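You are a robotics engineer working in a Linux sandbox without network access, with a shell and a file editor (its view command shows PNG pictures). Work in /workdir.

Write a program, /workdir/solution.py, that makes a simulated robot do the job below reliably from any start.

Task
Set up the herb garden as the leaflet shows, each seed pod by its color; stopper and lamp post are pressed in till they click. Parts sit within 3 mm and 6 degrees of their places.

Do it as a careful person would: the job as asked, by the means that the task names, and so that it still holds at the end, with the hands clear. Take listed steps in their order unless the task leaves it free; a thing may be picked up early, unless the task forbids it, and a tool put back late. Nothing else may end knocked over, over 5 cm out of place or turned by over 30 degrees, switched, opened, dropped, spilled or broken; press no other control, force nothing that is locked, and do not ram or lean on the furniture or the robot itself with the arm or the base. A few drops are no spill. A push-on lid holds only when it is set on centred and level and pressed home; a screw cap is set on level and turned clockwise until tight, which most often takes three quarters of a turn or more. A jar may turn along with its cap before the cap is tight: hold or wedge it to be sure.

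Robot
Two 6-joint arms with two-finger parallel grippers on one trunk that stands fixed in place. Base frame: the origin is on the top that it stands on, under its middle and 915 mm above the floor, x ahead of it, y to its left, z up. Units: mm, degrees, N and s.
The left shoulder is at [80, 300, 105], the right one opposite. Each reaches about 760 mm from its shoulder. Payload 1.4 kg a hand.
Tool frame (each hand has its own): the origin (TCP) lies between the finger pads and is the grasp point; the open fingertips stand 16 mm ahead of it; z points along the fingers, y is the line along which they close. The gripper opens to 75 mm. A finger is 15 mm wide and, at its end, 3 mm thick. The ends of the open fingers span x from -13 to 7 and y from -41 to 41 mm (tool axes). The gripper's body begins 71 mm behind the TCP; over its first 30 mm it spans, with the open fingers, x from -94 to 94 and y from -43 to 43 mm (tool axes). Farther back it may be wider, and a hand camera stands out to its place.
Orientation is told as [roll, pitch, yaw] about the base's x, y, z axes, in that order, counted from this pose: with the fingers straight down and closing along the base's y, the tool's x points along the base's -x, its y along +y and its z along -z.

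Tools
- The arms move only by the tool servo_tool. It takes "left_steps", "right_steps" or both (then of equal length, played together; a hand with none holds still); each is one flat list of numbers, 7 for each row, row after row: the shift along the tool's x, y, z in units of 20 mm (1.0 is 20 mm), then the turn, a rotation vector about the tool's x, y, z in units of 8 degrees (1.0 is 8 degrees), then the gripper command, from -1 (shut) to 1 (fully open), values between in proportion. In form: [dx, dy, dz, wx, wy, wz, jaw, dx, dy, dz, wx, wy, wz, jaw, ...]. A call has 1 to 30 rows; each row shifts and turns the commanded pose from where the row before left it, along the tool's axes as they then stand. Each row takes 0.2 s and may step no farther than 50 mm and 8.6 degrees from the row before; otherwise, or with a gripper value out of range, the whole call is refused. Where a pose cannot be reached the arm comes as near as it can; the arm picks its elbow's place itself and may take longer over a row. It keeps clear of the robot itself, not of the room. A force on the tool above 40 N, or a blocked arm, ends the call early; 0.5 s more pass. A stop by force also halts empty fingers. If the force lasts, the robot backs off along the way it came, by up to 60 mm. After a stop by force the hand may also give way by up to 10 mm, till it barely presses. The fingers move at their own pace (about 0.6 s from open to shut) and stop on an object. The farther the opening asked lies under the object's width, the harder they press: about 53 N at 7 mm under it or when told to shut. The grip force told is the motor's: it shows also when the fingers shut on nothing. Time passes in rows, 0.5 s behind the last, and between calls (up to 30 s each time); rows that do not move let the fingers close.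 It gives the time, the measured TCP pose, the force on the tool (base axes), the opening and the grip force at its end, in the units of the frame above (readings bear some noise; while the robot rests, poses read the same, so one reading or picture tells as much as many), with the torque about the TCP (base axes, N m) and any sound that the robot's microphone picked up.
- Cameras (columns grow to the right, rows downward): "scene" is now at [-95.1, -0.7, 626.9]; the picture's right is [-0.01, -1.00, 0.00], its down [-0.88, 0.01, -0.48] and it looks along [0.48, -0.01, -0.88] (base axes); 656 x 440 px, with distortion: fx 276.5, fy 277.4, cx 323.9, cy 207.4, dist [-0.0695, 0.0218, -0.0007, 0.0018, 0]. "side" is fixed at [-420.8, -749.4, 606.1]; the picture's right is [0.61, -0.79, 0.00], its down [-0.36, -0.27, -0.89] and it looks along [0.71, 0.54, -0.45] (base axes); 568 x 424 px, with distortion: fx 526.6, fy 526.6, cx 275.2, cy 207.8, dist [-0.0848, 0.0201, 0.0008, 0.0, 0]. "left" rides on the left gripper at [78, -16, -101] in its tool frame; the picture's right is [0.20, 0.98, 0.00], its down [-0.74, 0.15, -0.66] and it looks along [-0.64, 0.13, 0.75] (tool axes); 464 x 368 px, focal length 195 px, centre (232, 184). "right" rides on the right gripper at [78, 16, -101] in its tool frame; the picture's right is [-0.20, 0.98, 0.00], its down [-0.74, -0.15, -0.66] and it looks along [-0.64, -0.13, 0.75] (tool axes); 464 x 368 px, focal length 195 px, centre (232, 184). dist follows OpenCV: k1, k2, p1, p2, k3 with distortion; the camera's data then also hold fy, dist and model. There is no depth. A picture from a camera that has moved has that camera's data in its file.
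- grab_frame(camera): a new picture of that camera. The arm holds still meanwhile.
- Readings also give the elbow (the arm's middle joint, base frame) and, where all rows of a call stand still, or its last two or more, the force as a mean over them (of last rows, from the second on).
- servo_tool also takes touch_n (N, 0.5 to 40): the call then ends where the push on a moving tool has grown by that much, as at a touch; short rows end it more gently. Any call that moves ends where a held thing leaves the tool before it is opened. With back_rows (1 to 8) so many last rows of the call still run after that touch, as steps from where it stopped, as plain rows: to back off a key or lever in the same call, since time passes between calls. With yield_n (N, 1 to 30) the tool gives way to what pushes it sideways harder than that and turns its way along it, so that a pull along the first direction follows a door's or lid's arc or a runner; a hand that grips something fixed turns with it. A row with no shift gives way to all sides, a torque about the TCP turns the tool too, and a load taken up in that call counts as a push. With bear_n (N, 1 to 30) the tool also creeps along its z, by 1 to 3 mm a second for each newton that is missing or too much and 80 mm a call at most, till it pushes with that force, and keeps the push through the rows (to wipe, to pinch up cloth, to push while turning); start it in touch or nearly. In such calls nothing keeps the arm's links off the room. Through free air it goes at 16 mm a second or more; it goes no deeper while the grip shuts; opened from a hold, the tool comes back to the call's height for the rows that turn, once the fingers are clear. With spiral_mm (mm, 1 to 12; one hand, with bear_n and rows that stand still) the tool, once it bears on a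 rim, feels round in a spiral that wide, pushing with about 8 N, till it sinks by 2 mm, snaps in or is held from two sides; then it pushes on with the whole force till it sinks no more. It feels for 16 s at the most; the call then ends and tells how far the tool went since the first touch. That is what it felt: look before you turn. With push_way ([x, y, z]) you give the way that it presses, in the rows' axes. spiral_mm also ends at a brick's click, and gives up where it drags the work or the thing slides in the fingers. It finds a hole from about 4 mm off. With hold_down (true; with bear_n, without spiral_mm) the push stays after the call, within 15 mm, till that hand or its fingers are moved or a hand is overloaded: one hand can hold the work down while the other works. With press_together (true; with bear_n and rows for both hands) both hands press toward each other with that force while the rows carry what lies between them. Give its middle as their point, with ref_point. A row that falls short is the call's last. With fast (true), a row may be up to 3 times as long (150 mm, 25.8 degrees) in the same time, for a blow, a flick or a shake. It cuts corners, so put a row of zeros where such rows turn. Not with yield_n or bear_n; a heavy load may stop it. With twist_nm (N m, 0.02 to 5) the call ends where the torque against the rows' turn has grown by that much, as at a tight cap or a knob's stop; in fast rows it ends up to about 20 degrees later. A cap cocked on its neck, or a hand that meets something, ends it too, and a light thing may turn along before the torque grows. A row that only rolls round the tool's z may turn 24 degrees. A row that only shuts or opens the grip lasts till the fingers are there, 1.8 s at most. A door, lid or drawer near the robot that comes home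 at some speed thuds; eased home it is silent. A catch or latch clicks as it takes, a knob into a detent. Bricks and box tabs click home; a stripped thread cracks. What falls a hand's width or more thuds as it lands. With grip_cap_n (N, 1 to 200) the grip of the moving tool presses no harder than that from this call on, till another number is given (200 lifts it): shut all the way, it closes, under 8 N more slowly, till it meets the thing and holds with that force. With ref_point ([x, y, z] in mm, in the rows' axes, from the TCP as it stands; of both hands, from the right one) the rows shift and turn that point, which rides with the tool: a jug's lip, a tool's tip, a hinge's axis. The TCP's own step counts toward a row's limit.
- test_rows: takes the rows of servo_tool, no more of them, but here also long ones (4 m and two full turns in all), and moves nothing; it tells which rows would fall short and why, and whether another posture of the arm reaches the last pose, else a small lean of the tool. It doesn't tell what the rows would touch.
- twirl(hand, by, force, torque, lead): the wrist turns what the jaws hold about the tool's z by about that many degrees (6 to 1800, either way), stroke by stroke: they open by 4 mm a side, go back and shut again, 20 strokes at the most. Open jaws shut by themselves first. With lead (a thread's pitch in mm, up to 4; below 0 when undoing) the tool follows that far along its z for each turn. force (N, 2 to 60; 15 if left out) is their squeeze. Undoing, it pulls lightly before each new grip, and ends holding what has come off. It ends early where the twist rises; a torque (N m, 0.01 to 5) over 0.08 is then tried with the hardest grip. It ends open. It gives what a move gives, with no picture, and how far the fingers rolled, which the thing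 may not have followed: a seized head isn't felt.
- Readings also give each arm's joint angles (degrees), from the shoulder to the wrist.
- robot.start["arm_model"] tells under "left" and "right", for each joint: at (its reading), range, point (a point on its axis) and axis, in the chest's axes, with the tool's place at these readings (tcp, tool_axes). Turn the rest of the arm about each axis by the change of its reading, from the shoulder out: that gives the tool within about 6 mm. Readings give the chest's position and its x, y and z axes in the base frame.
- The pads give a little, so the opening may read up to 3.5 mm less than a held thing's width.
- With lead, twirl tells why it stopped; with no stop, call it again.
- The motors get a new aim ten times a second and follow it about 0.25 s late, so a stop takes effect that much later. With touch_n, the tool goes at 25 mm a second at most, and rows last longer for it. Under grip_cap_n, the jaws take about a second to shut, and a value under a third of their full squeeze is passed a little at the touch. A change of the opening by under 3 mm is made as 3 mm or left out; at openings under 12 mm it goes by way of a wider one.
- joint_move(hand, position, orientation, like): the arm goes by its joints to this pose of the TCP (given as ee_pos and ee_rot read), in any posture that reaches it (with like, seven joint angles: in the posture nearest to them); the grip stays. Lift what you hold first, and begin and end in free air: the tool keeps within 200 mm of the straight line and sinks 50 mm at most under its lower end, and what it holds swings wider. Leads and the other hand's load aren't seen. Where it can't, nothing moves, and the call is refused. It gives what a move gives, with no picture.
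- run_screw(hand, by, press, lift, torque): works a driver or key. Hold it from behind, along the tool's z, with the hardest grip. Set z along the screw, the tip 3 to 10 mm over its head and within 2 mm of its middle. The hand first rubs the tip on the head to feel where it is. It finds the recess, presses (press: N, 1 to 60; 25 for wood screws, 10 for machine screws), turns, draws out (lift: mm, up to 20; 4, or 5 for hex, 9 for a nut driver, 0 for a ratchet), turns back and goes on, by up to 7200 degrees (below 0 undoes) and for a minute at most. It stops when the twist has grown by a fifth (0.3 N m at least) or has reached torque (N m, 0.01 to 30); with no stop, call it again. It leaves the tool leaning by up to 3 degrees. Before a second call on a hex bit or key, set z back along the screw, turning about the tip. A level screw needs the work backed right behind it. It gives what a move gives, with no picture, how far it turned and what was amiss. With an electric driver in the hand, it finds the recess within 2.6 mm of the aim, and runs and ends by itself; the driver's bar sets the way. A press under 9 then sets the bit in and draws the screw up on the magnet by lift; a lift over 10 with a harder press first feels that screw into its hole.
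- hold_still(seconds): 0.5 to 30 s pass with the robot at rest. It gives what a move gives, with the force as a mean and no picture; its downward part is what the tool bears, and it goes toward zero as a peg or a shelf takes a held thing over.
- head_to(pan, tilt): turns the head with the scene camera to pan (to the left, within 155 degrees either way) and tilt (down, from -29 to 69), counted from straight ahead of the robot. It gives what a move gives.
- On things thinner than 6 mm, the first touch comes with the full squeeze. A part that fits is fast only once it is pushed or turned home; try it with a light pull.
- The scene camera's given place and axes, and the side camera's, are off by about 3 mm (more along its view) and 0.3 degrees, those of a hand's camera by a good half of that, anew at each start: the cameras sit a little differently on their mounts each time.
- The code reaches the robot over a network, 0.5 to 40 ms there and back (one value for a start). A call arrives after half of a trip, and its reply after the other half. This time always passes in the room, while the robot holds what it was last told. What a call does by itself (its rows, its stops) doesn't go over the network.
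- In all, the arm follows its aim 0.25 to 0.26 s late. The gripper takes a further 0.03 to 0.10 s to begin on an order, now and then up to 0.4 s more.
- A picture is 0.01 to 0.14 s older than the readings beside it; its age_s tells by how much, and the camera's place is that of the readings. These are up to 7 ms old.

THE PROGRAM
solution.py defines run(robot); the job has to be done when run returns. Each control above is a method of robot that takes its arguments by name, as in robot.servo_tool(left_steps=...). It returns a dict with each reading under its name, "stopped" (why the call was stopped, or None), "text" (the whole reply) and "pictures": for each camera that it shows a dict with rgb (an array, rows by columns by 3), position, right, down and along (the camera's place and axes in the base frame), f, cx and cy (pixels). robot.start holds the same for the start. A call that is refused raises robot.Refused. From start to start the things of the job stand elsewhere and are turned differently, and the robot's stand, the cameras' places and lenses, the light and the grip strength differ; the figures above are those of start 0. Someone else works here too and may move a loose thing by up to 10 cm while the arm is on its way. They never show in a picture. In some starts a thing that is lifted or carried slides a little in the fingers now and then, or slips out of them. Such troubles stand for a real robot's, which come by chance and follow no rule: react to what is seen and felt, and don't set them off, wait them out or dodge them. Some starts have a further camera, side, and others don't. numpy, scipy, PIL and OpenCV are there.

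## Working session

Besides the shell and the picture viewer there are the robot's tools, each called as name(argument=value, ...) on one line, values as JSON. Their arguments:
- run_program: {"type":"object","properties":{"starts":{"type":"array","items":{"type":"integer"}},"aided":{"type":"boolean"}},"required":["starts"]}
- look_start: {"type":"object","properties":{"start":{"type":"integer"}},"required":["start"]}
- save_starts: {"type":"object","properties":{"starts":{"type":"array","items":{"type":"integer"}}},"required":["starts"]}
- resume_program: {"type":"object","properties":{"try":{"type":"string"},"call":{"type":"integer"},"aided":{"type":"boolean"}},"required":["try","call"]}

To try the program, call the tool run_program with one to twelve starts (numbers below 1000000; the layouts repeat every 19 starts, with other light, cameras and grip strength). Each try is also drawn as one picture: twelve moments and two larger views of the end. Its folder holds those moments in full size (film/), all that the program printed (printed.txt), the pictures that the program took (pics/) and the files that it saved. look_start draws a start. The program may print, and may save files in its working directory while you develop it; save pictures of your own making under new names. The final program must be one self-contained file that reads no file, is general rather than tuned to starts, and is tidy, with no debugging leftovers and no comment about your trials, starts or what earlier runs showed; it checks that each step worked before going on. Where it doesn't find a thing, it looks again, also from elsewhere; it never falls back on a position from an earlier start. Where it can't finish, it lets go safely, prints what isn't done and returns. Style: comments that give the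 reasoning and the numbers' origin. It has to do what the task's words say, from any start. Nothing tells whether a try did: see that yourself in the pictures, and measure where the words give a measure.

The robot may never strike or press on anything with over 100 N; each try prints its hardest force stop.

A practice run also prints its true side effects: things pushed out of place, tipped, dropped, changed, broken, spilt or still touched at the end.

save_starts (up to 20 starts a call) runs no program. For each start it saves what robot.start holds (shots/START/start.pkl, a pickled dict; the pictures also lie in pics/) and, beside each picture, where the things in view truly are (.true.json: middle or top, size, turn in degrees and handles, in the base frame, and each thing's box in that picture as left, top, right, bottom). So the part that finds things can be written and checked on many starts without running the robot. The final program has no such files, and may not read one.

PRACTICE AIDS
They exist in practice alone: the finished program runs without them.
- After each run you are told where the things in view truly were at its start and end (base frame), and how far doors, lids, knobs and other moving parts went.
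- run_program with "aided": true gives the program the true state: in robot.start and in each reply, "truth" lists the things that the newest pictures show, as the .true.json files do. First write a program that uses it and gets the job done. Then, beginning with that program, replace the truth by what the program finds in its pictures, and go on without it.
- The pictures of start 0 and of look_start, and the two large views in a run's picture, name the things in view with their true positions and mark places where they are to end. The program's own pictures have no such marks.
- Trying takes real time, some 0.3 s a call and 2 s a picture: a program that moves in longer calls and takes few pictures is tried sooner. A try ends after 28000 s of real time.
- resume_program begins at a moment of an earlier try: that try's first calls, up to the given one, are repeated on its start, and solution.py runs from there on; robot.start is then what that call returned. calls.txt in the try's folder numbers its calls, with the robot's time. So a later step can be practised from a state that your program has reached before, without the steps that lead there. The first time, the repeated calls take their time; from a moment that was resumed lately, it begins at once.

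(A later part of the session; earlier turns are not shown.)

```bash
cd /workdir && cat src/c_view.py src/d_world.py
```

```text
# ------------------------------------------------------------------ pictures

# Colours in View.image's channels, less the counter's colour, which takes out the
# exposure and the colour cast. They are medians over pictures under many lights.
TONES = {'white': (0, -.09, -.14), 'black': (-1.2, -.05, -.12), 'slate': (-.6, -.06, -.12),
         'steel': (-.2, -.02, -.1), 'glass': (-.2, -.02, -.1), 'mat': (-.35, -.22, -.02),
         'wood': (-.32, .22, .32), 'teal': (-.63, -.73, -.49), 'orange': (-.36, .35, .38),
         'green': (-.76, -.5, .13), 'red': (-.95, .87, .36), 'yellow': (-.33, .12, .65),
         'purple': (-.74, .33, -.33), 'blue': (-.7, -.36, -.51)}


def blurred(image, sigma):
    return cv2.GaussianBlur(image, (0, 0), sigma)


class View:
    """A picture, prepared for finding edges and colours. Points are in the camera's frame."""

    def __init__(self, picture):
        self.told = from_axes(picture['position'], [picture['right'], picture['down'], picture['along']])
        self.focal = np.array([picture['f'], picture.get('fy', picture['f'])])
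        self.centre = np.array([picture['cx'], picture['cy']]) - .5
        self.dist = picture.get('dist')
        self.rgb = picture['rgb']
        self.size = np.array(self.rgb.shape[1::-1])
        # Logarithms make an edge equally strong in sun and shade. The three channels
        # are lightness, red against green, and yellow against blue.
        logs = np.log(blurred(self.rgb.astype(np.float32), .6) + 25)
        self.image = logs @ np.array([[.3, 1, .4], [.5, -1, .4], [.2, 0, -.8]], np.float32)
        self.counter = None  # the counter's colour, once it has been read off
        self.maps = {}

    def pixels(self, points):
        x, y = (points[..., i] / np.maximum(points[..., 2], 1) for i in (0, 1))
        if self.dist is not None:
            k1, k2, p1, p2, _ = self.dist
            r2 = np.minimum(x * x + y * y, 4)
            gain = 1 + k1 * r2 + k2 * r2 * r2
            x, y = (x * gain + 2 * p1 * x * y + p2 * (r2 + 2 * x * x),
                    y * gain + 2 * p2 * x * y + p1 * (r2 + 2 * y * y))
        return np.stack([x, y], -1) * self.focal + self.centre

    def shows(self, points):
        pixels = self.pixels(points)
        return ((pixels > 4) & (pixels < self.size - 5)).all(-1) & (points[..., 2] > 20)

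    def lookup(self, pixels):
        """Row and column of the nearest pixels, to index a map with."""
        index = np.clip(pixels + .5, 0, self.size - 1).astype(int)
        return index[..., 1], index[..., 0]

    def edge_map(self, blur):
        """How clearly an edge faces each of eight ways at each pixel; 0 on speckle."""
        if blur not in self.maps:
            image = blurred(self.image, blur / 2)
            dx, dy = (cv2.Sobel(image, -1, *way) * max(1, blur / 2) / 8 for way in ((1, 0), (0, 1)))
            rise = np.array([length(dx * np.cos(a) + dy * np.sin(a)) for a in np.arange(8) * np.pi / 8], np.float32)
            rise -= np.roll(rise, 4, 0)
            self.maps[blur] = np.array([blurred(layer / (abs(layer) + .04), blur * .7) for layer in rise])
        return self.maps[blur]

    def tone_map(self, tone):
        """How well each pixel has a colour, from 0 to 1. Strong colours vary more."""
        if tone not in self.maps:
            mean = np.array(TONES[tone])
            spread = np.array([.35, 0, 0]) + np.array([0, 1, 1]) * (.07 + .25 * length(mean[1:]))
            self.maps[tone] = np.exp(-length((self.image - self.counter - mean) / spread) ** 2 / 2)
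        return self.maps[tone]

    def likeness(self, outline, pixels, blur):
        """How much the picture looks like each point of an outline put at these pixels."""
        way = np.round(np.arctan2(outline.normals[:, 1], outline.normals[:, 0]) * 8 / np.pi).astype(int) % 8
        score = self.edge_map(blur)[(way, *self.lookup(pixels))]
        for tone in set(outline.tones) - {''}:
            own = outline.tones == tone
            step = (1 + blur) * outline.normals[own]
            inside, outside = (self.tone_map(tone)[self.lookup(pixels[..., own, :] + way * step)] for way in (-1, 1))
            score[..., own] = score[..., own] * (.4 + .6 * inside) + .5 * (inside - outside) + .3 * (inside - .5)
        return score

    def crossings(self, outline, reach):
        """Offsets and strengths of the edges that cross the normals of an outline."""
        offsets = np.arange(-reach - 1, reach + 1.01, .5)
        normals, profile = outline.normals[:, None], 0
        for aside in (-1.2, 0, 1.2):
            grid = outline.pixels[:, None] + offsets[:, None] * normals + aside * normals[..., ::-1] * (1, -1)
            profile += cv2.remap(self.image, grid.astype(np.float32), None, cv2.INTER_CUBIC,
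                                 borderMode=cv2.BORDER_REPLICATE) / 3
        change = profile[:, 2:] - profile[:, :-2]
        rise = length(change) * (change[..., 0] * outline.shades[:, None] <= 0)
        before, here, after = rise[:, :-2], rise[:, 1:-1], rise[:, 2:]
        peak = (here > before) & (here >= after) & (here > .015)
        # A parabola through three samples places the peak between them.
        places = offsets[2:-2] + (before - after) / 4 / np.where(peak, before - 2 * here + after, -1)
        return places, np.where(peak, here / (here + .05), 0)


class Outline:
    """The edges of a shape that a camera can see, at a pose in the camera's frame."""

    def __init__(self, view, blocks, pose, screens=()):
        eye = inv(pose)[:3, 3]
        columns = []
        for block in blocks:
            points, along, out, shades = block.outline(eye)
            keep = np.ones(len(points), bool)
            for other in blocks:
                if other.solid and other is not block and not (block.hole and other.holds(block)):
                    keep &= ~behind(other.planes, eye, points, 1.5 + 2 * other.bevel)
            extra = np.full(len(points), block.spacing), np.full(len(points), block.tone or '', 'U8')
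            columns.append([column[keep] for column in (points, along, out, shades, *extra)])
        self.view = view
        self.points, self.along, self.out, self.shades, self.spacings, self.tones = map(np.concatenate, zip(*columns))
        self.place(pose)
        self.whole = self.weights.sum()
        if screens:
            self.keep(in_sight(view, screens, at(pose, self.points)))
            self.place(pose)

    def keep(self, chosen):
        for name in ('points', 'along', 'out', 'shades', 'spacings', 'tones'):
            setattr(self, name, getattr(self, name)[chosen])

    def place(self, pose):
        """Projects the points, and notes how their pixels move with a step of the pose."""
        seen = at(pose, self.points)
        self.pixels = self.view.pixels(seen)
        shift = np.stack([(self.view.pixels(seen + .1 * axis) - self.pixels) / .1 for axis in pose[:3, :3].T], -1)
        self.motion = np.concatenate([shift, np.radians(np.cross(self.points[:, None], shift))], -1)
        along, out = ((shift @ way[..., None])[..., 0] for way in (self.along, self.out))
        across = unit(along)[:, ::-1] * (1, -1)
        self.normals = across * np.sign((across * out).sum(1))[:, None]
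        # Points less than 3 pixels apart tell much the same, so they share one weight.
        self.weights = np.minimum(length(along) * self.spacings / 3, 1)


def in_sight(view, screens, points):
    """Which points are in the picture and not hidden. A screen is (planes, depth)."""
    clear = view.shows(points)
    for planes, depth in screens:
        clear[clear] = ~behind(planes, np.zeros(3), points[clear], depth)
    return clear


# ----------------------------------------------------------------- the world

def spreads(shift, height, tilt, yaw):
    return np.array([shift, shift, height, tilt, tilt, yaw], float)


class Node:
    """A frame whose pose within its parent is estimated: a thing, a hand or a camera."""

    def __init__(self, name, slot, parent, local):
        self.name, self.slot, self.parent, self.local = name, slot, parent, local
        self.blocks = SHAPES.get(name, [])
        self.round = name.split()[-1] in ('pod', 'dome', 'stopper', 'dipstick')
        self.located = False
        self.basis = np.eye(6)  # turns the node's six unknowns into a step of its pose

    def shift(self, step):
        self.local = self.local @ nudge(step)

    @property
    def pose(self):
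        return self.local if self.parent is None else self.parent.pose @ self.local

    @property
    def place(self):
        return self.pose[:3, 3]

    @property
    def lineage(self):
        return [self] + (self.parent.lineage if self.parent else [])

    @property
    def radius(self):
        return max(length(block.rim).max() for block in self.blocks)


class Joints(Node):
    """An arm's tool frame. Its six unknowns are the errors of the joints' readings."""

    def __init__(self, name, slot, parent, local):
        super().__init__(name, slot, parent, local)
        self.arm, self.errors, self.read = None, np.zeros(6), local

    def shift(self, step):
        self.errors = self.errors + step
        self.local, jacobian, _ = self.arm.forward(self.arm.joints + self.errors)
        self.basis = np.kron(np.eye(2), self.local[:3, :3].T) @ jacobian


class Estimate:
    """A Kalman filter over a tree of frames. Its state is a small step of each."""

    def __init__(self):
        self.nodes, self.covariance = [], np.zeros((0, 0))

    def add(self, name, parent=None, local=np.eye(4), spread=np.zeros(6), kind=Node):
        count = len(self.covariance)
        self.nodes.append(kind(name, slice(count, count + 6), parent, local))
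        self.covariance = np.pad(self.covariance, (0, 6))
        self.loosen(self.nodes[-1], spread)
        return self.nodes[-1]

    def loosen(self, node, spread, axes=np.eye(4)):
        """Admits that a node may have moved, along axes given in its own frame."""
        step = adjoint(axes) * spread
        self.covariance[node.slot, node.slot] += step @ step.T

    def fade(self, node, share):
        """Keeps only a share of what is known of a node's step from its parent."""
        node.local = nudge(share * six(node.local))
        self.covariance[node.slot] *= share
        self.covariance[:, node.slot] *= share

    def put(self, node, parent, local, spread):
        """Forgets a node's pose and begins anew."""
        self.fade(node, 0)
        node.parent, node.local, node.located = parent, local, True
        self.loosen(node, spread)

    def relative(self, node, other):
        """How the state moves a node against another, in the node's own axes."""
        rows, back = np.zeros((6, len(self.covariance))), inv(node.pose)
        for sign, chain in ((1, node.lineage), (-1, other.lineage if other else [])):
            for link in chain:
                rows[:, link.slot] += sign * adjoint(back @ link.pose) @ link.basis
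        return rows

    def doubt(self, node, other):
        """The standard deviations of a node's pose against another."""
        rows = self.relative(node, other)
        return np.sqrt(np.diag(rows @ self.covariance @ rows.T).clip(0))

    def attach(self, node, parent):
        """From now on a node rides with another."""
        change = np.eye(len(self.covariance))
        change[node.slot] = self.relative(node, parent)
        self.covariance = change @ self.covariance @ change.T
        node.parent, node.local = parent, inv(parent.pose) @ node.pose if parent else node.pose

    def update(self, rows, noise, information, evidence):
        """Takes in evidence on rows @ state + noise, given in information form."""
        prior = rows @ self.covariance @ rows.T + noise
        gain = self.covariance @ rows.T @ inv(np.eye(len(rows)) + information @ prior)
        step = gain @ evidence
        self.covariance -= gain @ information @ rows @ self.covariance
        self.covariance = (self.covariance + self.covariance.T) / 2
        for node in self.nodes:
            node.shift(step[node.slot])

    def constrain(self, node, other, local, spread):
        """Takes in that a node has about this pose in another's frame."""
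        information = np.diag(1 / np.square(spread))
        offset = six(inv(node.pose) @ (other.pose if other else np.eye(4)) @ local)
        self.update(self.relative(node, other), np.zeros((6, 6)), information, information @ offset)


class World(Estimate):
    """Where the things, hands and cameras are, as far as the pictures have shown."""

    def __init__(self, start, arms):
        super().__init__()
        self.arms, self.random = arms, np.random.default_rng(0)
        self.told, self.cameras, self.hands, self.counter = {}, {}, {}, {}
        self.told['scene'] = self.add('told')
        # The cameras' errors are the ones that the robot's description gives.
        self.cameras['scene'] = self.add('camera', self.told['scene'], spread=spreads(2.5, 4, .3, .3))
        self.mounts = {}
        for side, arm in arms.items():
            # A hand's error has a lasting part and a part that changes with the posture.
            self.told[side] = self.add('joints', None, arm.pose, np.array([.7, .7, .7, 1.5, 1.5, 1.5]), Joints)
            self.told[side].arm = arm
            lasting = self.add('twist', self.told[side], spread=spreads(2.5, 2.5, 1.5, 2))
            self.hands[side] = self.add('hand', lasting, spread=self.SWAY)
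            self.mounts[side] = inv(arm.pose) @ View(start['pictures'][side]).told
            self.cameras[side] = self.add('camera', self.hands[side], self.mounts[side], spreads(1.4, 2.2, .2, .2))
        self.things = [self.add(name) for name in [*SHAPES, *['dome'] * 4]]

    SWAY = spreads(2, 2, .5, .5)

    def __getitem__(self, name):
        return next(thing for thing in self.things if thing.name == name)

    @property
    def known(self):
        return [thing for thing in self.things if thing.located]

    def follow_arms(self):
        """Takes over the arms' readings. A hand's error drifts as the arm travels."""
        for side, arm in self.arms.items():
            way = six(inv(self.told[side].read) @ arm.pose)
            self.told[side].read = arm.pose
            self.told[side].shift(0)
            share = np.exp(-(length(way[:3]) + 4 * length(way[3:])) / 400)
            self.fade(self.hands[side], share)
            self.loosen(self.hands[side], self.SWAY * np.sqrt(1 - share ** 2))

    def joints_for(self, side, poses):
        """The joint angles to be read when a hand truly has these poses, and the misses."""
        arm, told = self.arms[side], self.told[side]
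        poses = poses @ inv(self.hands[side].pose) @ told.pose
        return arm.solve(arm.forward(arm.solve(poses, spare=-3)[0] - told.errors)[0])

    def hand_at(self, side, joints):
        """Where a hand truly is at these joint angles."""
        told = self.told[side]
        return self.arms[side].forward(joints + told.errors)[0] @ inv(told.pose) @ self.hands[side].pose

    def open(self, camera, picture):
        """Makes a view of a picture, and notes where its camera was."""
        view = View(picture)
        view.camera, view.name = self.cameras[camera], camera
        if camera == 'scene':
            self.told[camera].local = view.told
            self.loosen(view.camera, spreads(.2, .2, .03, .03))
        else:
            self.arms[camera].settle(view.told @ inv(self.mounts[camera]))
        self.follow_arms()
        bare = np.mgrid[0:450:15, -600:600:15, :1].reshape(3, -1).T.astype(float)
        for thing in self.known:
            bare = bare[thing.blocks[0].distance(at(inv(thing.pose), bare)) > 15]
        bare = at(inv(view.camera.pose), bare)
        bare = bare[in_sight(view, self.screens(view), bare)]
        if len(bare) > 60 or camera not in self.counter:
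            self.counter[camera] = np.median(view.image[view.lookup(view.pixels(bare))], 0)
        view.counter = self.counter[camera]
        return view

    def robot_hulls(self, side):
        """Corners of the convex pieces of an arm, in the base frame."""
        arm, hand = self.arms[side], self.hands[side].pose
        pivots = arm.forward(arm.joints)[2]
        ball = unit(np.array([way for way in itertools.product((-1., 0, 1), repeat=3) if any(way)]))
        links = [np.vstack([pivots[a] + radius * ball, pivots[b] + radius * ball])
                 for a, b, radius in ((0, 2, 55), (2, 3, 45), (3, 5, 45))]
        return [at(hand, hull) for hull in hand_hulls(arm.width, side)] + links

    def screens(self, view, apart=None):
        """What may hide things in a view, as planes in the camera's frame."""
        eye, found = view.camera.pose, []
        for side in self.arms:
            for hull in self.robot_hulls(side):
                planes = ConvexHull(at(inv(eye), hull)).equations * (1, 1, 1, -1)
                planes[:, 3] += 2  # the hull's own edge must not be taken for a thing's
                if (planes[:, 3] < 0).any():  # else the camera is inside it
                    found.append((planes, 0))
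        for thing in self.known:
            pose = inv(eye) @ thing.pose
            for block in thing.blocks:
                if block.solid and thing is not apart:
                    normals = block.planes[:, :3] @ pose[:3, :3].T
                    found.append((np.c_[normals, block.planes[:, 3] + normals @ pose[:3, 3]], 1.5 + 2 * block.bevel))
        return found

    def outline(self, view, thing):
        return Outline(view, thing.blocks, inv(view.camera.pose) @ thing.pose, self.screens(view, thing))

    def observe(self, view):
        """Fits all things in a view. Returns how well each one that should show does."""
        tank = self['tank']
        loose = [thing for thing in self.known if self.doubt(thing, tank)[:2].max() > 3 or thing.parent in self.hands.values()]
        settled = [thing for thing in self.known if thing not in loose]
        for _ in range(3):
            scores = self.align(view, settled)
            if not scores or max(scores.values()) > FAINT or view.name == 'scene':
                break
            self.loosen(self.hands[view.name], 2 * self.SWAY)  # the hand is farther off than thought
        for thing in sorted(loose, key=lambda thing: -thing.radius):
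            scores.update(self.align(view, [thing]))
        return scores

    def align(self, view, things, again=True):
        """Fits the outlines of things to a view's edges, and learns from those that fit."""
        outlines = {thing: self.outline(view, thing) for thing in things}
        outlines = {thing: line for thing, line in outlines.items() if line.weights.sum() > max(5, line.whole / 10)}
        if not outlines:
            return {}
        poses = [inv(view.camera.pose) @ thing.pose for thing in outlines]
        lines = list(outlines.values())
        # Each thing has seven unknowns: a step of its pose, and how far its edges seem
        # to lie outside it, as blur and glare make them do. A fit is never perfect, so
        # each view adds an error of its own, of about a tenth of a pixel.
        rows = np.vstack([np.pad(self.relative(thing, view.camera), ((0, 1), (0, 0))) for thing in outlines])
        noise = np.diag(np.concatenate([[*[.08 + .1 * pose[2, 3] / view.focal[0]] * 3, .1, .1, .1, .25]
                                        for pose in poses]) ** 2)
        prior = rows @ self.covariance @ rows.T + noise
        steps = self.guess(view, lines, prior)
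        moved = max(length(line.motion @ step[:6]).mean() for line, step in zip(lines, steps))
        for width in (1.8, 1.2, .8):
            information, evidence = np.zeros_like(prior), np.zeros_like(steps)
            matches = []
            for line, pose, step in zip(lines, poses, steps):
                line.place(pose @ nudge(step[:6]))
                slope = np.c_[(line.normals[:, None] @ line.motion)[:, 0], np.ones(len(line.points))]
                places, strengths = view.crossings(line, round(2 * width) + 1)
                matches.append((slope, places + (slope[:, :6] @ step[:6])[:, None], strengths))
            for _ in range(4):
                for i, (line, (slope, places, strengths)) in enumerate(zip(lines, matches)):
                    misses = places - (slope @ steps[i])[:, None]
                    pull = strengths / (1 + (misses / width) ** 2) ** 2
                    best = np.arange(len(pull)), pull.argmax(1)
                    weights = line.weights * pull[best]
                    # An edge is placed to 0.3 pixels, but a long one no better than 40 points.
                    weights *= min(1, 40 / max(weights.sum(), 1)) / .3 ** 2
                    information[7 * i:7 * i + 7, 7 * i:7 * i + 7] = slope.T @ (weights[:, None] * slope)
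                    evidence[i] = slope.T @ (weights * places[best])
                steps = (prior @ np.linalg.solve(np.eye(len(prior)) + information @ prior, evidence.ravel())).reshape(-1, 7)
        scores = {thing: float(np.average(view.likeness(line, line.pixels, 1), weights=line.weights))
                  for thing, line in outlines.items()}
        if np.average(list(scores.values()), weights=[line.weights.sum() for line in lines]) < CLEAR and len(lines) > 1:
            return dict.fromkeys(scores, 0.)  # the few that seem to fit do so by chance
        trusted = np.repeat([score > FAINT for score in scores.values()], 7)
        covariance = self.covariance.copy()
        self.update(rows, noise, information * trusted, evidence.ravel() * trusted)
        if again and moved > 3:
            # What hides what has changed with so long a step: fit once more from here.
            self.covariance = covariance
            return self.align(view, things, again=False)
        return scores

    def guess(self, view, lines, prior):
        """The steps that put outlines roughly on their edges, found by trying many."""
        sizes, ways = np.linalg.eigh(prior)
        root = ways * np.sqrt(sizes.clip(0))
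        stride = 1 + sum(len(line.points) for line in lines) // 400
        motions = [line.motion @ root[7 * i:7 * i + 6] for i, line in enumerate(lines)]
        # Only the few ways that shift pixels noticeably need to be tried.
        flow = np.concatenate(motions).reshape(-1, len(root))
        shifts, ways = np.linalg.eigh(flow.T @ flow / len(flow) * 2)
        ways = ways[:, shifts > .4 ** 2][:, -6:]
        if not ways.size:
            return np.zeros((len(lines), 7))
        reach = np.sqrt(shifts[-ways.shape[1]:])
        tries = self.random.normal(size=(int(np.clip(150 * np.prod(reach.clip(1)), 150, 2500)), len(reach))) * 1.3
        tries[0] = 0
        for blur in (3, 2, 1, 1):
            if blur == 1 or reach[-1] > blur:
                score = -(tries ** 2).sum(1) / 2
                total = sum(line.weights.sum() for line in lines)
                for line, motion in zip(lines, motions):
                    pixels = line.pixels + np.moveaxis(motion @ ways @ tries.T, -1, 0)
                    score += view.likeness(line, pixels, blur) @ line.weights * min(1.5, 60 / total)
                best = tries[np.argsort(-score)[:8]]
                jitter = self.random.normal(size=(30, *best.shape)) * np.minimum(.6 * blur / reach, .5)
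                tries = np.vstack([best, *(best + jitter)])
        return (root @ ways @ best[0]).reshape(-1, 7)

    def support(self, places):
        """The height at which a loose thing stands at each of these places."""
        heights = np.zeros(len(places))
        for name, height in (('mat', TRAY_TOP), ('board', TRAY_TOP)):
            tray = self[name]
            if tray.located:
                heights[tray.blocks[0].distance(at(inv(tray.pose), np.c_[places[:, :2], 3 + 0 * heights])) < 0] = height
        return heights

    def search(self, view, thing, centre, reach, yaw=0, swing=90):
        """The likeliest upright pose of a thing within reach of a place, and its score."""
        back = inv(view.camera.pose)
        scale = length(at(back, centre)) / view.focal[0]  # mm a pixel
        coarse = int(np.clip(thing.radius / scale / 10, 1, 5))
        step = 1.6 * coarse * scale
        turn = 0 if thing.round else min(np.degrees(step / thing.radius), 12)
        grid = np.arange(-reach, reach, step)
        tries = np.array(list(itertools.product(grid, grid, np.arange(-swing, swing, turn) if turn else [0])))
        tries = tries[length(tries[:, :2]) < reach] + (*centre[:2], yaw)
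        jitter = np.array([step, step, turn]) / 2
        others = [other for other in self.known if other is not thing and other.name not in BESIDE]
        for blur in (coarse, (coarse + 1) // 2, 1, 1):
            feet = np.c_[tries[:, :2], self.support(tries) * (thing.name not in ('mat', 'board'))]
            keep = (feet[:, 0] > 100) & (feet[:, 0] < 560) & view.shows(at(back, feet))
            for other in others:
                keep &= other.blocks[0].distance(at(inv(other.pose), feet) * (1, 1, 0) + (0, 0, other.blocks[0].top)) > 6
            tries, feet = tries[keep], feet[keep]
            if not len(tries):
                return None, 0
            # An outline changes slowly with the pose, so tries that lie near share one.
            scores = np.zeros(len(tries))
            _, groups = np.unique(np.round(tries / (.25 * scale * view.focal[0], .25 * scale * view.focal[0], 20)), axis=0, return_inverse=True)
            for group in range(groups.max() + 1):
                chosen = np.flatnonzero(groups == group)
                middle = back @ flat(*feet[chosen].mean(0), tries[chosen, 2].mean())
                line = Outline(view, thing.blocks, middle)
                line.keep(slice(None, None, 1 + len(line.points) // (60 if blur > 1 else 150)))
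                line.place(middle)
                spin = np.exp(1j * np.radians(tries[chosen, 2:])) * (line.points[:, 0] + 1j * line.points[:, 1])
                points = at(back, np.stack(np.broadcast_arrays(spin.real, spin.imag, line.points[:, 2]), -1) + feet[chosen, None])
                scores[chosen] = view.likeness(line, view.pixels(points), blur) * view.shows(points) @ line.weights / line.weights.sum()
            order = np.argsort(-scores)[:25]
            found = flat(*feet[order[0]], tries[order[0], 2]), scores[order[0]]
            tries = np.vstack([tries[order], *(tries[order] + self.random.normal(size=(25, len(order), 3)) * jitter)])
            jitter = jitter / 2
        return found


FAINT, CLEAR = .2, .33
BESIDE = ('mat', 'board')
```

```bash
cd /workdir && cat src/e_arm.py src/f_job.py dev/hook.py
```

```text
# ---------------------------------------------------------------------- arms

class Arm:
    """One arm's kinematics and motions, in terms of the poses that it reads."""

    JOINTS = [0, 1, 3, 4, 5, 6]  # the third of the seven told joints does not exist

    def __init__(self, robot, side):
        self.robot, self.side = robot, side
        model = robot.start['arm_model'][side]
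        chest = from_axes(robot.start['chest position'], robot.start['chest axes'])
        self.zero = np.array(model['at'])[self.JOINTS]
        self.limits = np.array(model['range'])[self.JOINTS].T
        self.axes = unit(np.array(model['axis'])[self.JOINTS]) @ chest[:3, :3].T
        self.pivots = at(chest, np.array(model['point'])[self.JOINTS])
        self.tool = chest @ from_axes(model['tcp'], model['tool_axes'])
        self.twists = np.zeros((6, 4, 4))
        for twist, axis, pivot in zip(self.twists, self.axes, self.pivots):
            twist[:3] = np.c_[skew(axis), np.cross(pivot, axis)]
        self.joints = self.zero
        self.take(robot.start)
        self.aim = self.pose  # the commanded pose, which the rows step on from
        self.jaw = 1.
        # Friction holds each joint about this far behind its command, going down and
        # going up (measured by sweeps). The figures are kept up to date as it moves.
        self.slack = np.array([[-.4, -.7, -1.1, -.7, -.7, -.6], [.4, .8, .6, .7, .7, .6]])

    def take(self, reply):
        """Notes the readings of a reply."""
        turn = Rotation.from_euler('xyz', reply[self.side + '_ee_rot'], degrees=True)
        self.settle(frame(reply[self.side + '_ee_pos'], turn.as_rotvec(degrees=True)) @ HAND_DOWN)
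        self.width = reply[self.side + '_width']
        self.force = np.array(reply[self.side + '_contact_force'])

    def settle(self, pose):
        """Notes the read pose. The joint angles follow from it finer than they are told."""
        self.pose = pose
        self.joints = self.solve(pose, spare=None)[0]

    def forward(self, joints):
        """Tool poses, Jacobians and pivots for one set or a stack of joint angles."""
        angle = np.radians(joints - self.zero)[..., None, None]
        turns = np.eye(4) + np.sin(angle) * self.twists + (1 - np.cos(angle)) * (self.twists @ self.twists)
        links = np.stack(list(itertools.accumulate(np.moveaxis(turns, -3, 0), np.matmul)), -3)
        pose = links[..., 5, :, :] @ self.tool
        axes = (links[..., :3, :3] @ self.axes[..., None])[..., 0]
        pivots = (links[..., :3, :3] @ self.pivots[..., None])[..., 0] + links[..., :3, 3]
        shifts = np.radians(np.cross(axes, pose[..., None, :3, 3] - pivots))
        return pose, np.swapaxes(np.concatenate([shifts, axes], -1), -1, -2), pivots

    def solve(self, poses, spare=2.5):
        """Joint angles for one pose or a stack, and by how much they miss (mm + degrees).

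        Each joint keeps spare degrees from its limit, where the place is kept and the
        orientation gives way. Without spare, the posture next to the present one is meant.
        """
        goals = poses.reshape(-1, 4, 4)
        joints = np.tile(self.joints, (len(goals), 1))
        if spare is not None:
            # Start from the elbow-up posture that is turned toward the goal.
            wrists = at(goals, at(inv(self.tool), self.pivots[5])) - self.pivots[0]
            bearing = np.degrees(np.arctan2(wrists[:, 1], wrists[:, 0]))
            heading = np.degrees(np.arctan2(-goals[:, 0, 1], goals[:, 1, 1]))
            joints[:] = [0, 15, 70, 55, 90, 0]
            joints[:, 0] = bearing * self.axes[0, 2]
            joints[:, 5] = np.clip(wrap(bearing - heading), -100, 100) * (self.axes[5] @ self.tool[:3, 2])
        low, high = (-360, 360) if spare is None else self.limits + [[spare], [-spare]]
        weight = np.array([1, 1, 1, .5, .5, .5])
        for _ in range(40):
            pose, jacobian, _ = self.forward(joints)
            error = six(goals @ inv(pose))
            error[:, :3] = goals[:, :3, 3] - pose[:, :3, 3]
            step = np.zeros_like(joints)
            for _ in range(2):
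                free = ~((joints <= low) & (step < 0) | (joints >= high) & (step > 0))
                rows = jacobian * weight[:, None] * free[:, None]
                normal = rows.swapaxes(1, 2) @ rows + 1e-3 * np.eye(6)
                step = np.linalg.solve(normal, rows.swapaxes(1, 2) @ (error * weight)[..., None])[..., 0]
            joints = np.clip(joints + step * 15 / np.maximum(abs(step).max(1), 15)[:, None], low, high)
            if abs(step).max() < .003:
                break
        miss = length(error[:, :3]) + length(error[:, 3:])
        return joints.reshape(poses.shape[:-2] + (6,)), miss.reshape(poses.shape[:-2])

    def sweep(self, start, end):
        """Joint angles from one posture to another, easing in and out."""
        way = self.forward(np.linspace(start, end, 9))[0]
        steps = six(inv(way[:-1]) @ way[1:])
        count = int(max(length(steps[:, :3]).sum() / 25, length(steps[:, 3:]).sum() / 4.5)) + 2
        share = (1 - np.cos(np.linspace(0, np.pi, count + 1)[1:, None])) / 2
        return start + share * (end - start)

    @property
    def lead(self):
        """How far each joint's command is ahead of it."""
        return self.solve(self.aim, spare=None)[0] - self.joints

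    def follow(self, path, **options):
        """Moves through joint angles, leading each joint by its slack."""
        changes = np.diff([self.joints, *path], axis=0)
        lead, orders = self.lead, []
        for joints, change in zip(path, changes):
            # A joint that hardly moves keeps the lead that it has.
            lead = lead + (np.where(change > 0, *self.slack[::-1]) - lead) * np.clip(abs(change) / .06, 0, 1)
            orders.append(joints + lead)
        reply = self.command(self.forward(np.array(orders))[0], **options)
        if not reply['stopped'] and not options:
            change, lead = changes[-3:].sum(0), self.lead
            for slack, way in zip(self.slack, (-1, 1)):
                slack += np.where(way * change > .25, (way * np.clip(way * lead, .1, 1.5) - slack) / 2, 0)
        return reply

    def trim(self, point, goal, tolerance):
        """Brings a frame that rides on the tool over a place and to a yaw.

        Shoulder and elbow start with a jerk of a millimetre or two, so they are left
        resting and the light wrist joints do it; the tilt that this costs is slight.
        """
        for _ in range(6):
            now = self.pose @ point
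            error = np.r_[(goal - now)[:2, 3], wrap(yaw_of(goal) - yaw_of(now))]
            if length(error[:2]) < tolerance and abs(error[2]) < .4:
                break
            jacobian = self.forward(self.joints)[1][:, 3:]
            lever = (now - self.pose)[:3, 3]
            jacobian[:3] -= np.radians(skew(lever) @ jacobian[3:])
            change = np.r_[0, 0, 0, np.linalg.solve(jacobian[[0, 1, 5]], error).clip(-1.5, 1.5)]
            lead, middle, way = self.lead, self.slack.mean(0), np.sign(change)
            # Rather too little than too much: what is left over is added next time.
            push = way * np.maximum(way * lead, way * middle + .35)
            rest = middle + np.clip(lead - middle, -.3, .3)
            order = self.joints + np.where(abs(change) > [1, 1, 1, .04, .04, .25], push + .85 * change, rest)
            self.command([self.forward(order)[0]] * 2)

    def command(self, poses, **options):
        """Sends the commanded pose through these poses, and returns the last reply."""
        rows, aims, aim = [], [], self.aim
        for pose in poses:
            # A row may step 50 mm and 8.6 degrees at most.
            way = six(inv(aim) @ pose)
            for left in range(int(max(length(way[:3]) / 48, length(way[3:]) / 8.3)) + 1, 0, -1):
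                step = six(inv(aim) @ pose) / left
                aim = aim @ nudge(step)
                rows.append([*step[:3] / 20, *step[3:] / 8, self.jaw])
                aims.append(aim)
        for first in range(0, len(rows), 30):
            steps = np.ravel(rows[first:first + 30]).tolist()
            reply = self.robot.servo_tool(**{self.side + '_steps': steps}, **options)
            self.take(reply)
            self.aim = aims[:first + 30][-1]
            if reply['stopped'] or 'out of reach' in reply['text']:
                self.aim = self.pose  # the robot goes on from where it has got to
            if reply['stopped']:
                break
        return reply

    def grip(self, opening, **options):
        """Moves the fingers toward an opening in mm."""
        self.jaw = float(np.clip(opening / 37.5 - 1, -1, 1))
        return self.command([self.aim], **options)


# ------------------------------------------------------------------- the job

class Step(NamedTuple):
    """How one part is put in."""
    part: str
    side: str          # the hand on whose side it is laid out
    base: str          # the thing that takes it
    seat: tuple        # where its foot comes to rest in that thing
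    entry: float       # how far above the seat it meets the rim
    play: float        # how far off centre it still goes in
    hold: tuple        # where it is gripped: x, the fingertips' height, the top
    width: float       # between the fingers
    lean: float        # the hand's lean that suits it
    squeeze: float
    click: bool = False


STEPS = [
    Step('pump', 'left', 'tank', (CRADLE_X, 0, TANK_FLOOR), 5.2, .6, (-2, 16, 33.6), 39.5, 22, 40),
    Step('deck', 'left', 'tank', (0, 0, 71), 5, 1, (9, 7, 23), 9, 15, 50),
    Step('dipstick', 'left', 'deck', (*DIPSTICK_HOLE, DECK_TOP - 50), 50, .8, (0, 52, 66), 16, 20, 30),
    Step('stopper', 'left', 'deck', (*STOPPER_HOLE, DECK_TOP - 6.3), 6.3, .6, (0, 11.5, 23), 16, 15, 50, True),
    *(Step(colour + ' pod', 'right', 'deck', (*POD_HOLES[colour], DECK_TOP - POD_RING), POD_RING, 2,
           (0, 35, POD_TOP), 38, 18, 15) for colour in ('purple', 'blue', 'green', 'red', 'yellow')),
    *(Step('dome', 'right', colour + ' pod', (0, 0, POD_FLOOR), POD_TOP - POD_FLOOR, 1,
           (0, 9, 20), 30, 18, 8) for colour in ('purple', 'blue', 'green', 'red', 'yellow')),
    Step('post', 'left', 'tank', (SOCKET_X, 0, 35), 40.5, .5, (0, POST_TOP - 40, POST_TOP), 23, 30, 50, True),
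    Step('hood', 'right', 'post', (-SLEEVE_X, 0, POST_TOP - 30), 30, .5, (48, 13, 26.3), 30, 35, 50)]


class Trouble(Exception):
    """A step did not work out."""


def edge_points(corners, spacing=9):
    """Points along the edges of a convex hull."""
    pairs = {tuple(sorted(pair)) for face in ConvexHull(corners).simplices for pair in itertools.combinations(face, 2)}
    return np.vstack([np.linspace(corners[a], corners[b], int(length(corners[a] - corners[b]) / spacing) + 2)
                      for a, b in sorted(pairs)])


class Gardener:
    def __init__(self, robot):
        self.robot = robot
        self.arms = {side: Arm(robot, side) for side in ('left', 'right')}
        self.world = World(robot.start, self.arms)
        self.done = []

    # ---- seeing

    def look(self, camera):
        """Takes a picture and learns from it. The view's scores tell what showed."""
        view = self.world.open(camera, self.robot.grab_frame(camera=camera)['pictures'][camera])
        view.scores = self.world.observe(view)
        return view

    def spot(self, view, thing, centre, reach, **turn):
        """Searches a view for a thing that stands loose. Returns whether it is found."""
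        thing.located = False
        pose, score = self.world.search(view, thing, np.array(centre, float), reach, **turn)
        note('   spot', thing.name, '%.2f' % score, six(pose) if pose is not None else None)
        if score > CLEAR:
            if thing.round:
                pose = flat(*pose[:3, 3], self.tray_yaw(thing))
            self.world.put(thing, None, pose, spreads(4, .3, .1, 0 if thing.round else 4))
            thing.located = self.world.align(view, [thing]).get(thing, 0) > FAINT
        return thing.located

    def tray_yaw(self, thing):
        board = self.world['board']
        return yaw_of(board.pose) if board.located else 0

    def survey(self):
        """Finds everything from above, with the arms out of the way."""
        world = self.world
        for side in self.arms:
            self.park(side)
        for side, tray, sign in (('left', world['mat'], 1), ('right', world['board'], -1)):
            self.robot.head_to(pan=24 * sign, tilt=52)
            view = self.look('scene')
            if not world['tank'].located:
                self.spot(view, world['tank'], (300, 0, 0), 300)
            self.spot(view, tray, (300, 380 * sign, 0), 300)
            names = [step.part for step in STEPS if step.side == side]
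            for thing in sorted(world.things, key=lambda thing: -thing.radius):
                if thing.name in STANDS and thing.name in names:
                    world.put(thing, tray, flat(*STANDS[thing.name], TRAY_TOP), spreads(.5, .3, .5, 0 if thing.round else 1))
                elif thing.name in names:
                    self.spot(view, thing, tray.place, 220)
        self.robot.head_to(pan=0, tilt=55)

    # ---- moving

    def hand(self, side):
        self.world.follow_arms()
        return self.world.hands[side].pose

    def held(self, side):
        return [thing for thing in self.world.known if thing.parent is self.world.hands[side]]

    def body(self, side, opening):
        """Points all over a hand and what it holds, in the tool frame."""
        points = [edge_points(hull) for hull in hand_hulls(opening, side)]
        for thing in self.held(side):
            points += [at(thing.local, block.rim[::2] + height * UP)
                       for block in thing.blocks for height in (block.bottom, block.top)]
        return np.vstack(points)

    def clearance(self, poses, points, apart=()):
        """How far points that ride on each of these poses stay from the known things."""
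        points = at(poses, points)
        room = points[..., 2].min(-1)
        for thing in self.world.known:
            if thing not in apart and thing.parent not in self.world.hands.values():
                local = at(inv(thing.pose), points)
                for block in thing.blocks:
                    if block.solid:
                        room = np.minimum(room, block.distance(local).min(-1))
        return room

    def line(self, side, start, end, step):
        """Joint angles that take a hand along a straight line, without its start."""
        way = six(inv(start) @ end)
        count = int(max(length(way[:3]) / step, length(way[3:]) / 4)) + 1
        return self.world.joints_for(side, np.array([start @ nudge(way * (i + 1) / count) for i in range(count)]))[0]

    def glide(self, side, goal, step=8, **options):
        """Moves a hand straight to a pose."""
        reply = self.arms[side].follow(self.line(side, self.hand(side), goal, step), **options)
        note('   glide', six(inv(goal) @ self.hand(side)), self.arms[side].force, reply['stopped'] or '')
        return reply

    def travel(self, side, goal):
        """Takes a hand up, across and down to a pose, as low as is safe."""
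        arm, start = self.arms[side], self.hand(side)
        points, plans = self.body(side, arm.width), []
        for height in (0, 120, 150, 180, 220, 260, 300, 340):
            height = max(height, start[2, 3], goal[2, 3])
            up = self.line(side, start, raised(start, height - start[2, 3]), 15)
            above = raised(goal, height - goal[2, 3])
            across = arm.sweep(up[-1], self.world.joints_for(side, above)[0])
            room = self.clearance(self.world.hand_at(side, across), points).min()
            plans.append((min(room, 18), -height, np.vstack([up, across, self.line(side, above, goal, 12)])))
            if room > 18:
                break
        room, height, path = max(plans, key=lambda plan: plan[:2])
        reply = arm.follow(path)
        note('   travel', side, goal[:3, 3], 'room %.0f at %.0f' % (room, -height), six(inv(goal) @ self.hand(side)), reply['stopped'] or '')
        if reply['stopped']:
            raise Trouble('the arm was stopped on its way: ' + reply['stopped'])

    def around(self, side, bearing, radius):
        """A pose high over everything, at a bearing from an arm's shoulder."""
        place = at(flat(*self.arms[side].pivots[0, :2], yaw=bearing), (radius, 0, 300))
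        return hand_pose(place, bearing, 40)

    def park(self, side):
        """Swings an arm out to its side, where it hides nothing from the head's camera."""
        arm, aside = self.arms[side], 105 if side == 'left' else -105
        out = arm.pose[:2, 3] - arm.pivots[0, :2]
        stops = [self.around(side, np.degrees(np.arctan2(out[1], out[0])), 300),
                 self.around(side, aside, 300), self.around(side, aside, 430)]
        stops = [arm.joints, *arm.solve(np.array(stops))[0]]
        arm.follow(np.vstack([arm.sweep(a, b) for a, b in zip(stops, stops[1:])]))

    # ---- handling a part

    def seat(self, step):
        return self.world[step.base].pose @ flat(*step.seat)

    def plan(self, step, part):
        """Chooses the grip (the hand's pose in the part's frame) and the turn at the seat."""
        side, (x, tip, top) = step.side, step.hold
        turns = np.arange(-90, 91, 15) if part.round else [0]
        spins = turns if part.round and 'pod' not in part.name else [0]
        points = self.body(side, step.width + 2 * GAP)[::2]
        options = []
        for lean in step.lean + np.array([-10, -5, 0, 5, 10, 15, 20]):
            # The middle of what the pads cover lies on the part's middle.
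            sine, cosine = np.sin(np.radians(lean)), np.cos(np.radians(lean))
            pad = -1, 0, (8 * sine + 16 * cosine - (top - tip) / 2) / cosine
            grips = np.array([flat(yaw=turn) @ hand_pose((x, 0, (tip + top) / 2), 0, lean) @ inv(frame(pad)) for turn in turns])
            costs = []
            for pose, rise in ((part.pose, step.entry if part.name in STANDS else 0), (self.seat(step), step.entry)):
                poses = np.array([pose @ grips, raised(pose, min(rise, 40) + 25) @ grips])
                joints, miss = self.world.joints_for(side, poses)
                spare = np.minimum(*(abs(joints - limit) for limit in self.arms[side].limits)).min((0, 2))
                room = self.clearance(poses[0], points, [part, self.world[step.base]] if pose is not part.pose and 'tank' != step.base else [part])
                costs.append(miss.max(0) * 5 + (8 - spare).clip(0) + (8 - room).clip(0) ** 2 / 4 + (joints[0, :, 5] / 50) ** 2)
            for i, j in itertools.product(range(len(turns)), repeat=2):
                if i == j or len(spins) > 1:
                    options.append((costs[0][i] + costs[1][j] + abs(lean - step.lean) / 5, lean, turns[i], turns[j] - turns[i], grips[i]))
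        cost, lean, turn, spin, grip = min(options, key=lambda option: option[0])
        note('   plan cost %.1f lean %d turn %d spin %d' % (cost, lean, turn, spin))
        return grip, spin

    def pick(self, step, part):
        side, arm, world = step.side, self.arms[step.side], self.world
        grip, spin = self.plan(step, part)
        arm.jaw = float(min((step.width + 2 * GAP + 12) / 37.5 - 1, 1))
        clear = max(block.top for block in part.blocks) - step.hold[1] + 20
        self.travel(side, raised(part.pose @ grip, clear + 25))
        world.loosen(part, spreads(1, .1, 0, 0 if part.round else 1))
        view = self.look(side)
        if view.scores.get(part, 0) < FAINT:
            raise Trouble('not where it was')
        arm.jaw = float((step.width + 2 * GAP) / 37.5 - 1)
        self.glide(side, raised(part.pose @ grip, clear - 12), 5)
        self.look(side)
        self.centre(side, np.eye(4), part.pose @ grip, 1.)
        self.glide(side, part.pose @ grip, 3)
        for _ in range(2):
            miss = (part.pose @ grip - self.hand(side))[:3, 3]
            if abs(miss[2]) > 1.5:
                self.glide(side, part.pose @ grip, 1)
        self.centre(side, np.eye(4), part.pose @ grip, .7)
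        arm.grip(0, grip_cap_n=step.squeeze)
        note('   width', arm.width)
        # The closing fingers centre the part and square it up.
        world.loosen(part, np.array([.4, 2, .1, .3, .3, 0 if part.round else 2]), inv(part.pose) @ flat(*part.place, yaw_of(self.hand(side))))
        self.look(side)
        world.attach(part, world.hands[side])
        note('   in hand', six(inv(part.local) @ inv(grip)), world.doubt(part, world.hands[side]))
        if abs(arm.width - step.width + 1) > 4:
            raise Trouble('the fingers missed it')
        self.glide(side, raised(self.hand(side), 40), 4)
        world.loosen(part, spreads(.15, .15, .2, .1))
        self.look(side)
        return spin

    def centre(self, side, point, goal, tolerance):
        """Trims a frame that rides on a hand to lie over a pose, by the arm's readings."""
        arm = self.arms[side]
        arm.trim(inv(arm.pose) @ self.hand(side) @ point, goal, tolerance)

    def offset(self, step, part):
        """The part's pose against its seat, taken at the end that goes in."""
        nose = flat(SLEEVE_X if part.name == 'hood' else 0)
        seat = self.seat(step)
        if part.round:
            seat = seat @ flat(yaw=yaw_of(inv(seat) @ part.pose))
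        return six(inv(seat @ nose) @ part.pose @ nose)

    def place(self, step, part, spin):
        side, arm, world = step.side, self.arms[step.side], self.world
        nose = flat(SLEEVE_X if part.name == 'hood' else 0)

        def over(height):
            return raised(self.seat(step) @ flat(yaw=spin), height) @ inv(part.local)

        def show(tag):
            note('  ', tag, self.offset(step, part), 'sd', world.doubt(part, world[step.base]))

        self.travel(side, over(step.entry + 22))
        self.look(side)
        if part.name in ('deck', 'post', 'hood'):
            self.look('scene')
        show('hover')
        self.glide(side, over(step.entry + 12), 3)
        self.glide(side, over(step.entry + 4), 2)
        for _ in range(3):
            self.centre(side, part.local @ nose, over(0) @ part.local @ nose, step.play / 2)
            show('trimmed')
            self.look(side)
            show('seen')
            if length(self.offset(step, part)[:2]) < step.play * .7:
                break
        height = self.offset(step, part)[2]
        reply = self.glide(side, raised(self.hand(side), -height - 3), 1.5, touch_n=8)
        note(reply['text'].split('\n')[-1])
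        show('down')
        self.look(side)
        show('seen')
        if self.offset(step, part)[2] > 2 or step.click:
            down = (-arm.aim[2, :3]).tolist()
            reply = arm.command([arm.aim] * 5, bear_n=25 if step.click else 10, spiral_mm=3, push_way=down)
            note(reply['text'])
            show('spiral')
            self.sync(side)
            self.look(side)
            show('seen')
        world.attach(part, world[step.base])
        arm.grip(step.width + 2 * GAP)
        world.loosen(part, spreads(1, 1.5, 1, 0 if part.round else 1))
        self.glide(side, raised(self.hand(side), max(block.top for block in part.blocks) - step.hold[1] + 15), 4)
        self.look(side)
        show('released')

    def sync(self, side):
        """Sets an arm's command to where it is."""
        arm = self.arms[side]
        try:
            turn = Rotation.from_matrix((arm.pose @ HAND_DOWN)[:3, :3]).as_euler('xyz', degrees=True)
            pose = arm.pose
            arm.take(self.robot.joint_move(hand=side, position=pose[:3, 3].tolist(), orientation=turn.tolist()))
            arm.aim = pose
        except self.robot.Refused as e:
            note('sync refused', e)
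            arm.aim = arm.pose

    def work(self):
        world = self.world
        if not self.done:
            for side in self.arms:
                self.sync(side)
            self.survey()
        for step in STEPS[len(self.done):]:
            checkpoint(self)
            note('==', step.part, step.base)
            other = 'left' if step.side == 'right' else 'right'
            if abs(self.hand(other)[1, 3]) < 250:
                self.travel(other, self.around(other, 0 if other == 'right' else -10, 230))
            if abs(self.hand(step.side)[1, 3]) > 650:
                self.travel(step.side, self.around(step.side, 60 if step.side == 'left' else -60, 260))
            parts = [thing for thing in world.things if thing.name == step.part and thing not in self.done]
            part = max(parts, key=lambda thing: (thing.located, thing.place[1]))
            if not part.located:
                self.travel(step.side, hand_pose(world['board'].place + (-60, 0, 150), 0, 15))
                self.spot(self.look(step.side), part, world['board'].place, 200)
            spin = self.pick(step, part)
            self.place(step, part, spin)
            self.done.append(part)


GAP = 6


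def run(robot):
    Gardener(robot).work()


# ---- development hook (not part of the final program)
import pickle as _pickle, time as _time, os as _os, traceback as _tb
np.set_printoptions(precision=1, suppress=True, linewidth=170)
_out = None
def note(*a):
    print(*a, file=_out, flush=True)
class _Pk(_pickle.Pickler):
    def persistent_id(s, o):
        if o is REC: return 'robot'
        if isinstance(o, type) and o.__name__ in globals() and globals()[o.__name__] is o and o.__module__ == Gardener.__module__: return 'c:' + o.__name__
        if isinstance(o, Node) and 0: return None
        if type(o) is list and len(o) and type(o[0]) is Block: return 's:' + next(k for k, v in SHAPES.items() if v is o)
    def reducer_override(s, o):
        if type(o).__module__ == Gardener.__module__ and type(o).__name__ in ('Gardener', 'Arm', 'World', 'Node', 'Joints', 'Thing'):
            return object.__new__, (type(o),), o.__dict__
        return NotImplemented
class _Un(_pickle.Unpickler):
    def persistent_load(s, p): return REC if p == 'robot' else globals()[p[2:]] if p[0] == 'c' else SHAPES[p[2:]]
def checkpoint(g, tag=None):
    n = BASE + REC.n
    try:
        with open('state_%d.pkl' % n, 'wb') as f: _Pk(f).dump(g)
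    except Exception as e: note('no checkpoint', e)
    note('## call', n, 't %.0f' % (_time.time() - T0))
    if STOP is not None and len(g.done) >= STOP: raise SystemExit
class _Rec:
    def __init__(s, robot):
        s.r = robot; s.start = robot.start; s.Refused = robot.Refused; s.n = 0; s.truth = None
        s.f = open('log.pkl', 'wb'); s.dump('start', {}, robot.start)
    def dump(s, name, k, r):
        r = dict(r)
        if r.get('pictures'):
            r['pictures'] = {c: {**p, 'rgb': cv2.imencode('.png', p['rgb'])[1]} for c, p in r['pictures'].items()}
        _pickle.dump((name, k, r), s.f); s.f.flush()
    def __getattr__(s, name):
        def call(**k):
            s.n += 1
            r = getattr(s.r, name)(**k); s.dump(name, k, r)
            if name == 'grab_frame': s.truth = r.get('truth')
            extra = [l for l in r['text'].split('\n') if not l.startswith(('t:', 'left_', 'right_', 'chest', 'head pan', 'left joints', 'right joints'))]
            if extra and name != 'grab_frame': note('      text:', ' | '.join(extra)[:400])
            return r
        return call
_look = Gardener.look
def _seen(g, camera, *a, **k):
    v = _look(g, camera, *a, **k); n = BASE + REC.n
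    note('   look %d %s' % (n, camera), ' '.join('%s %.2f' % (t.name.split()[0], s) for t, s in v.scores.items() if s < .45 or t.parent in g.world.hands.values()))
    im = cv2.resize(v.rgb[:, :, ::-1], None, fx=3, fy=3, interpolation=cv2.INTER_CUBIC)
    for t in g.world.known:
        for u in g.world.outline(v, t).pixels: cv2.circle(im, tuple(np.round(((u + .5) * 3 - .5) * 16).astype(int)), 14, (255, 0, 255), -1, cv2.LINE_AA, 4)
    _os.makedirs('ov', exist_ok=True); cv2.imwrite('ov/%d.jpg' % n, im if camera == 'scene' else im[::-1, ::-1])
    return v
Gardener.look = _seen
_run = run
def run(robot):
    global _out, REC, T0, BASE
    _out = open('out.txt', 'w'); REC = _Rec(robot); T0 = _time.time(); c = _time.process_time(); BASE = 0
    try:
        if RESUME:
            BASE = int(RESUME.split('_')[-1][:-4]); g = _Un(open(RESUME, 'rb')).load(); g.work()
        else: _run(REC)
    except SystemExit: pass
    except Exception: note(_tb.format_exc()); print(_tb.format_exc()[-400:])
    finally: print('calls', REC.n, 'real %.0f cpu %.0f' % (_time.time() - T0, _time.process_time() - c))
```

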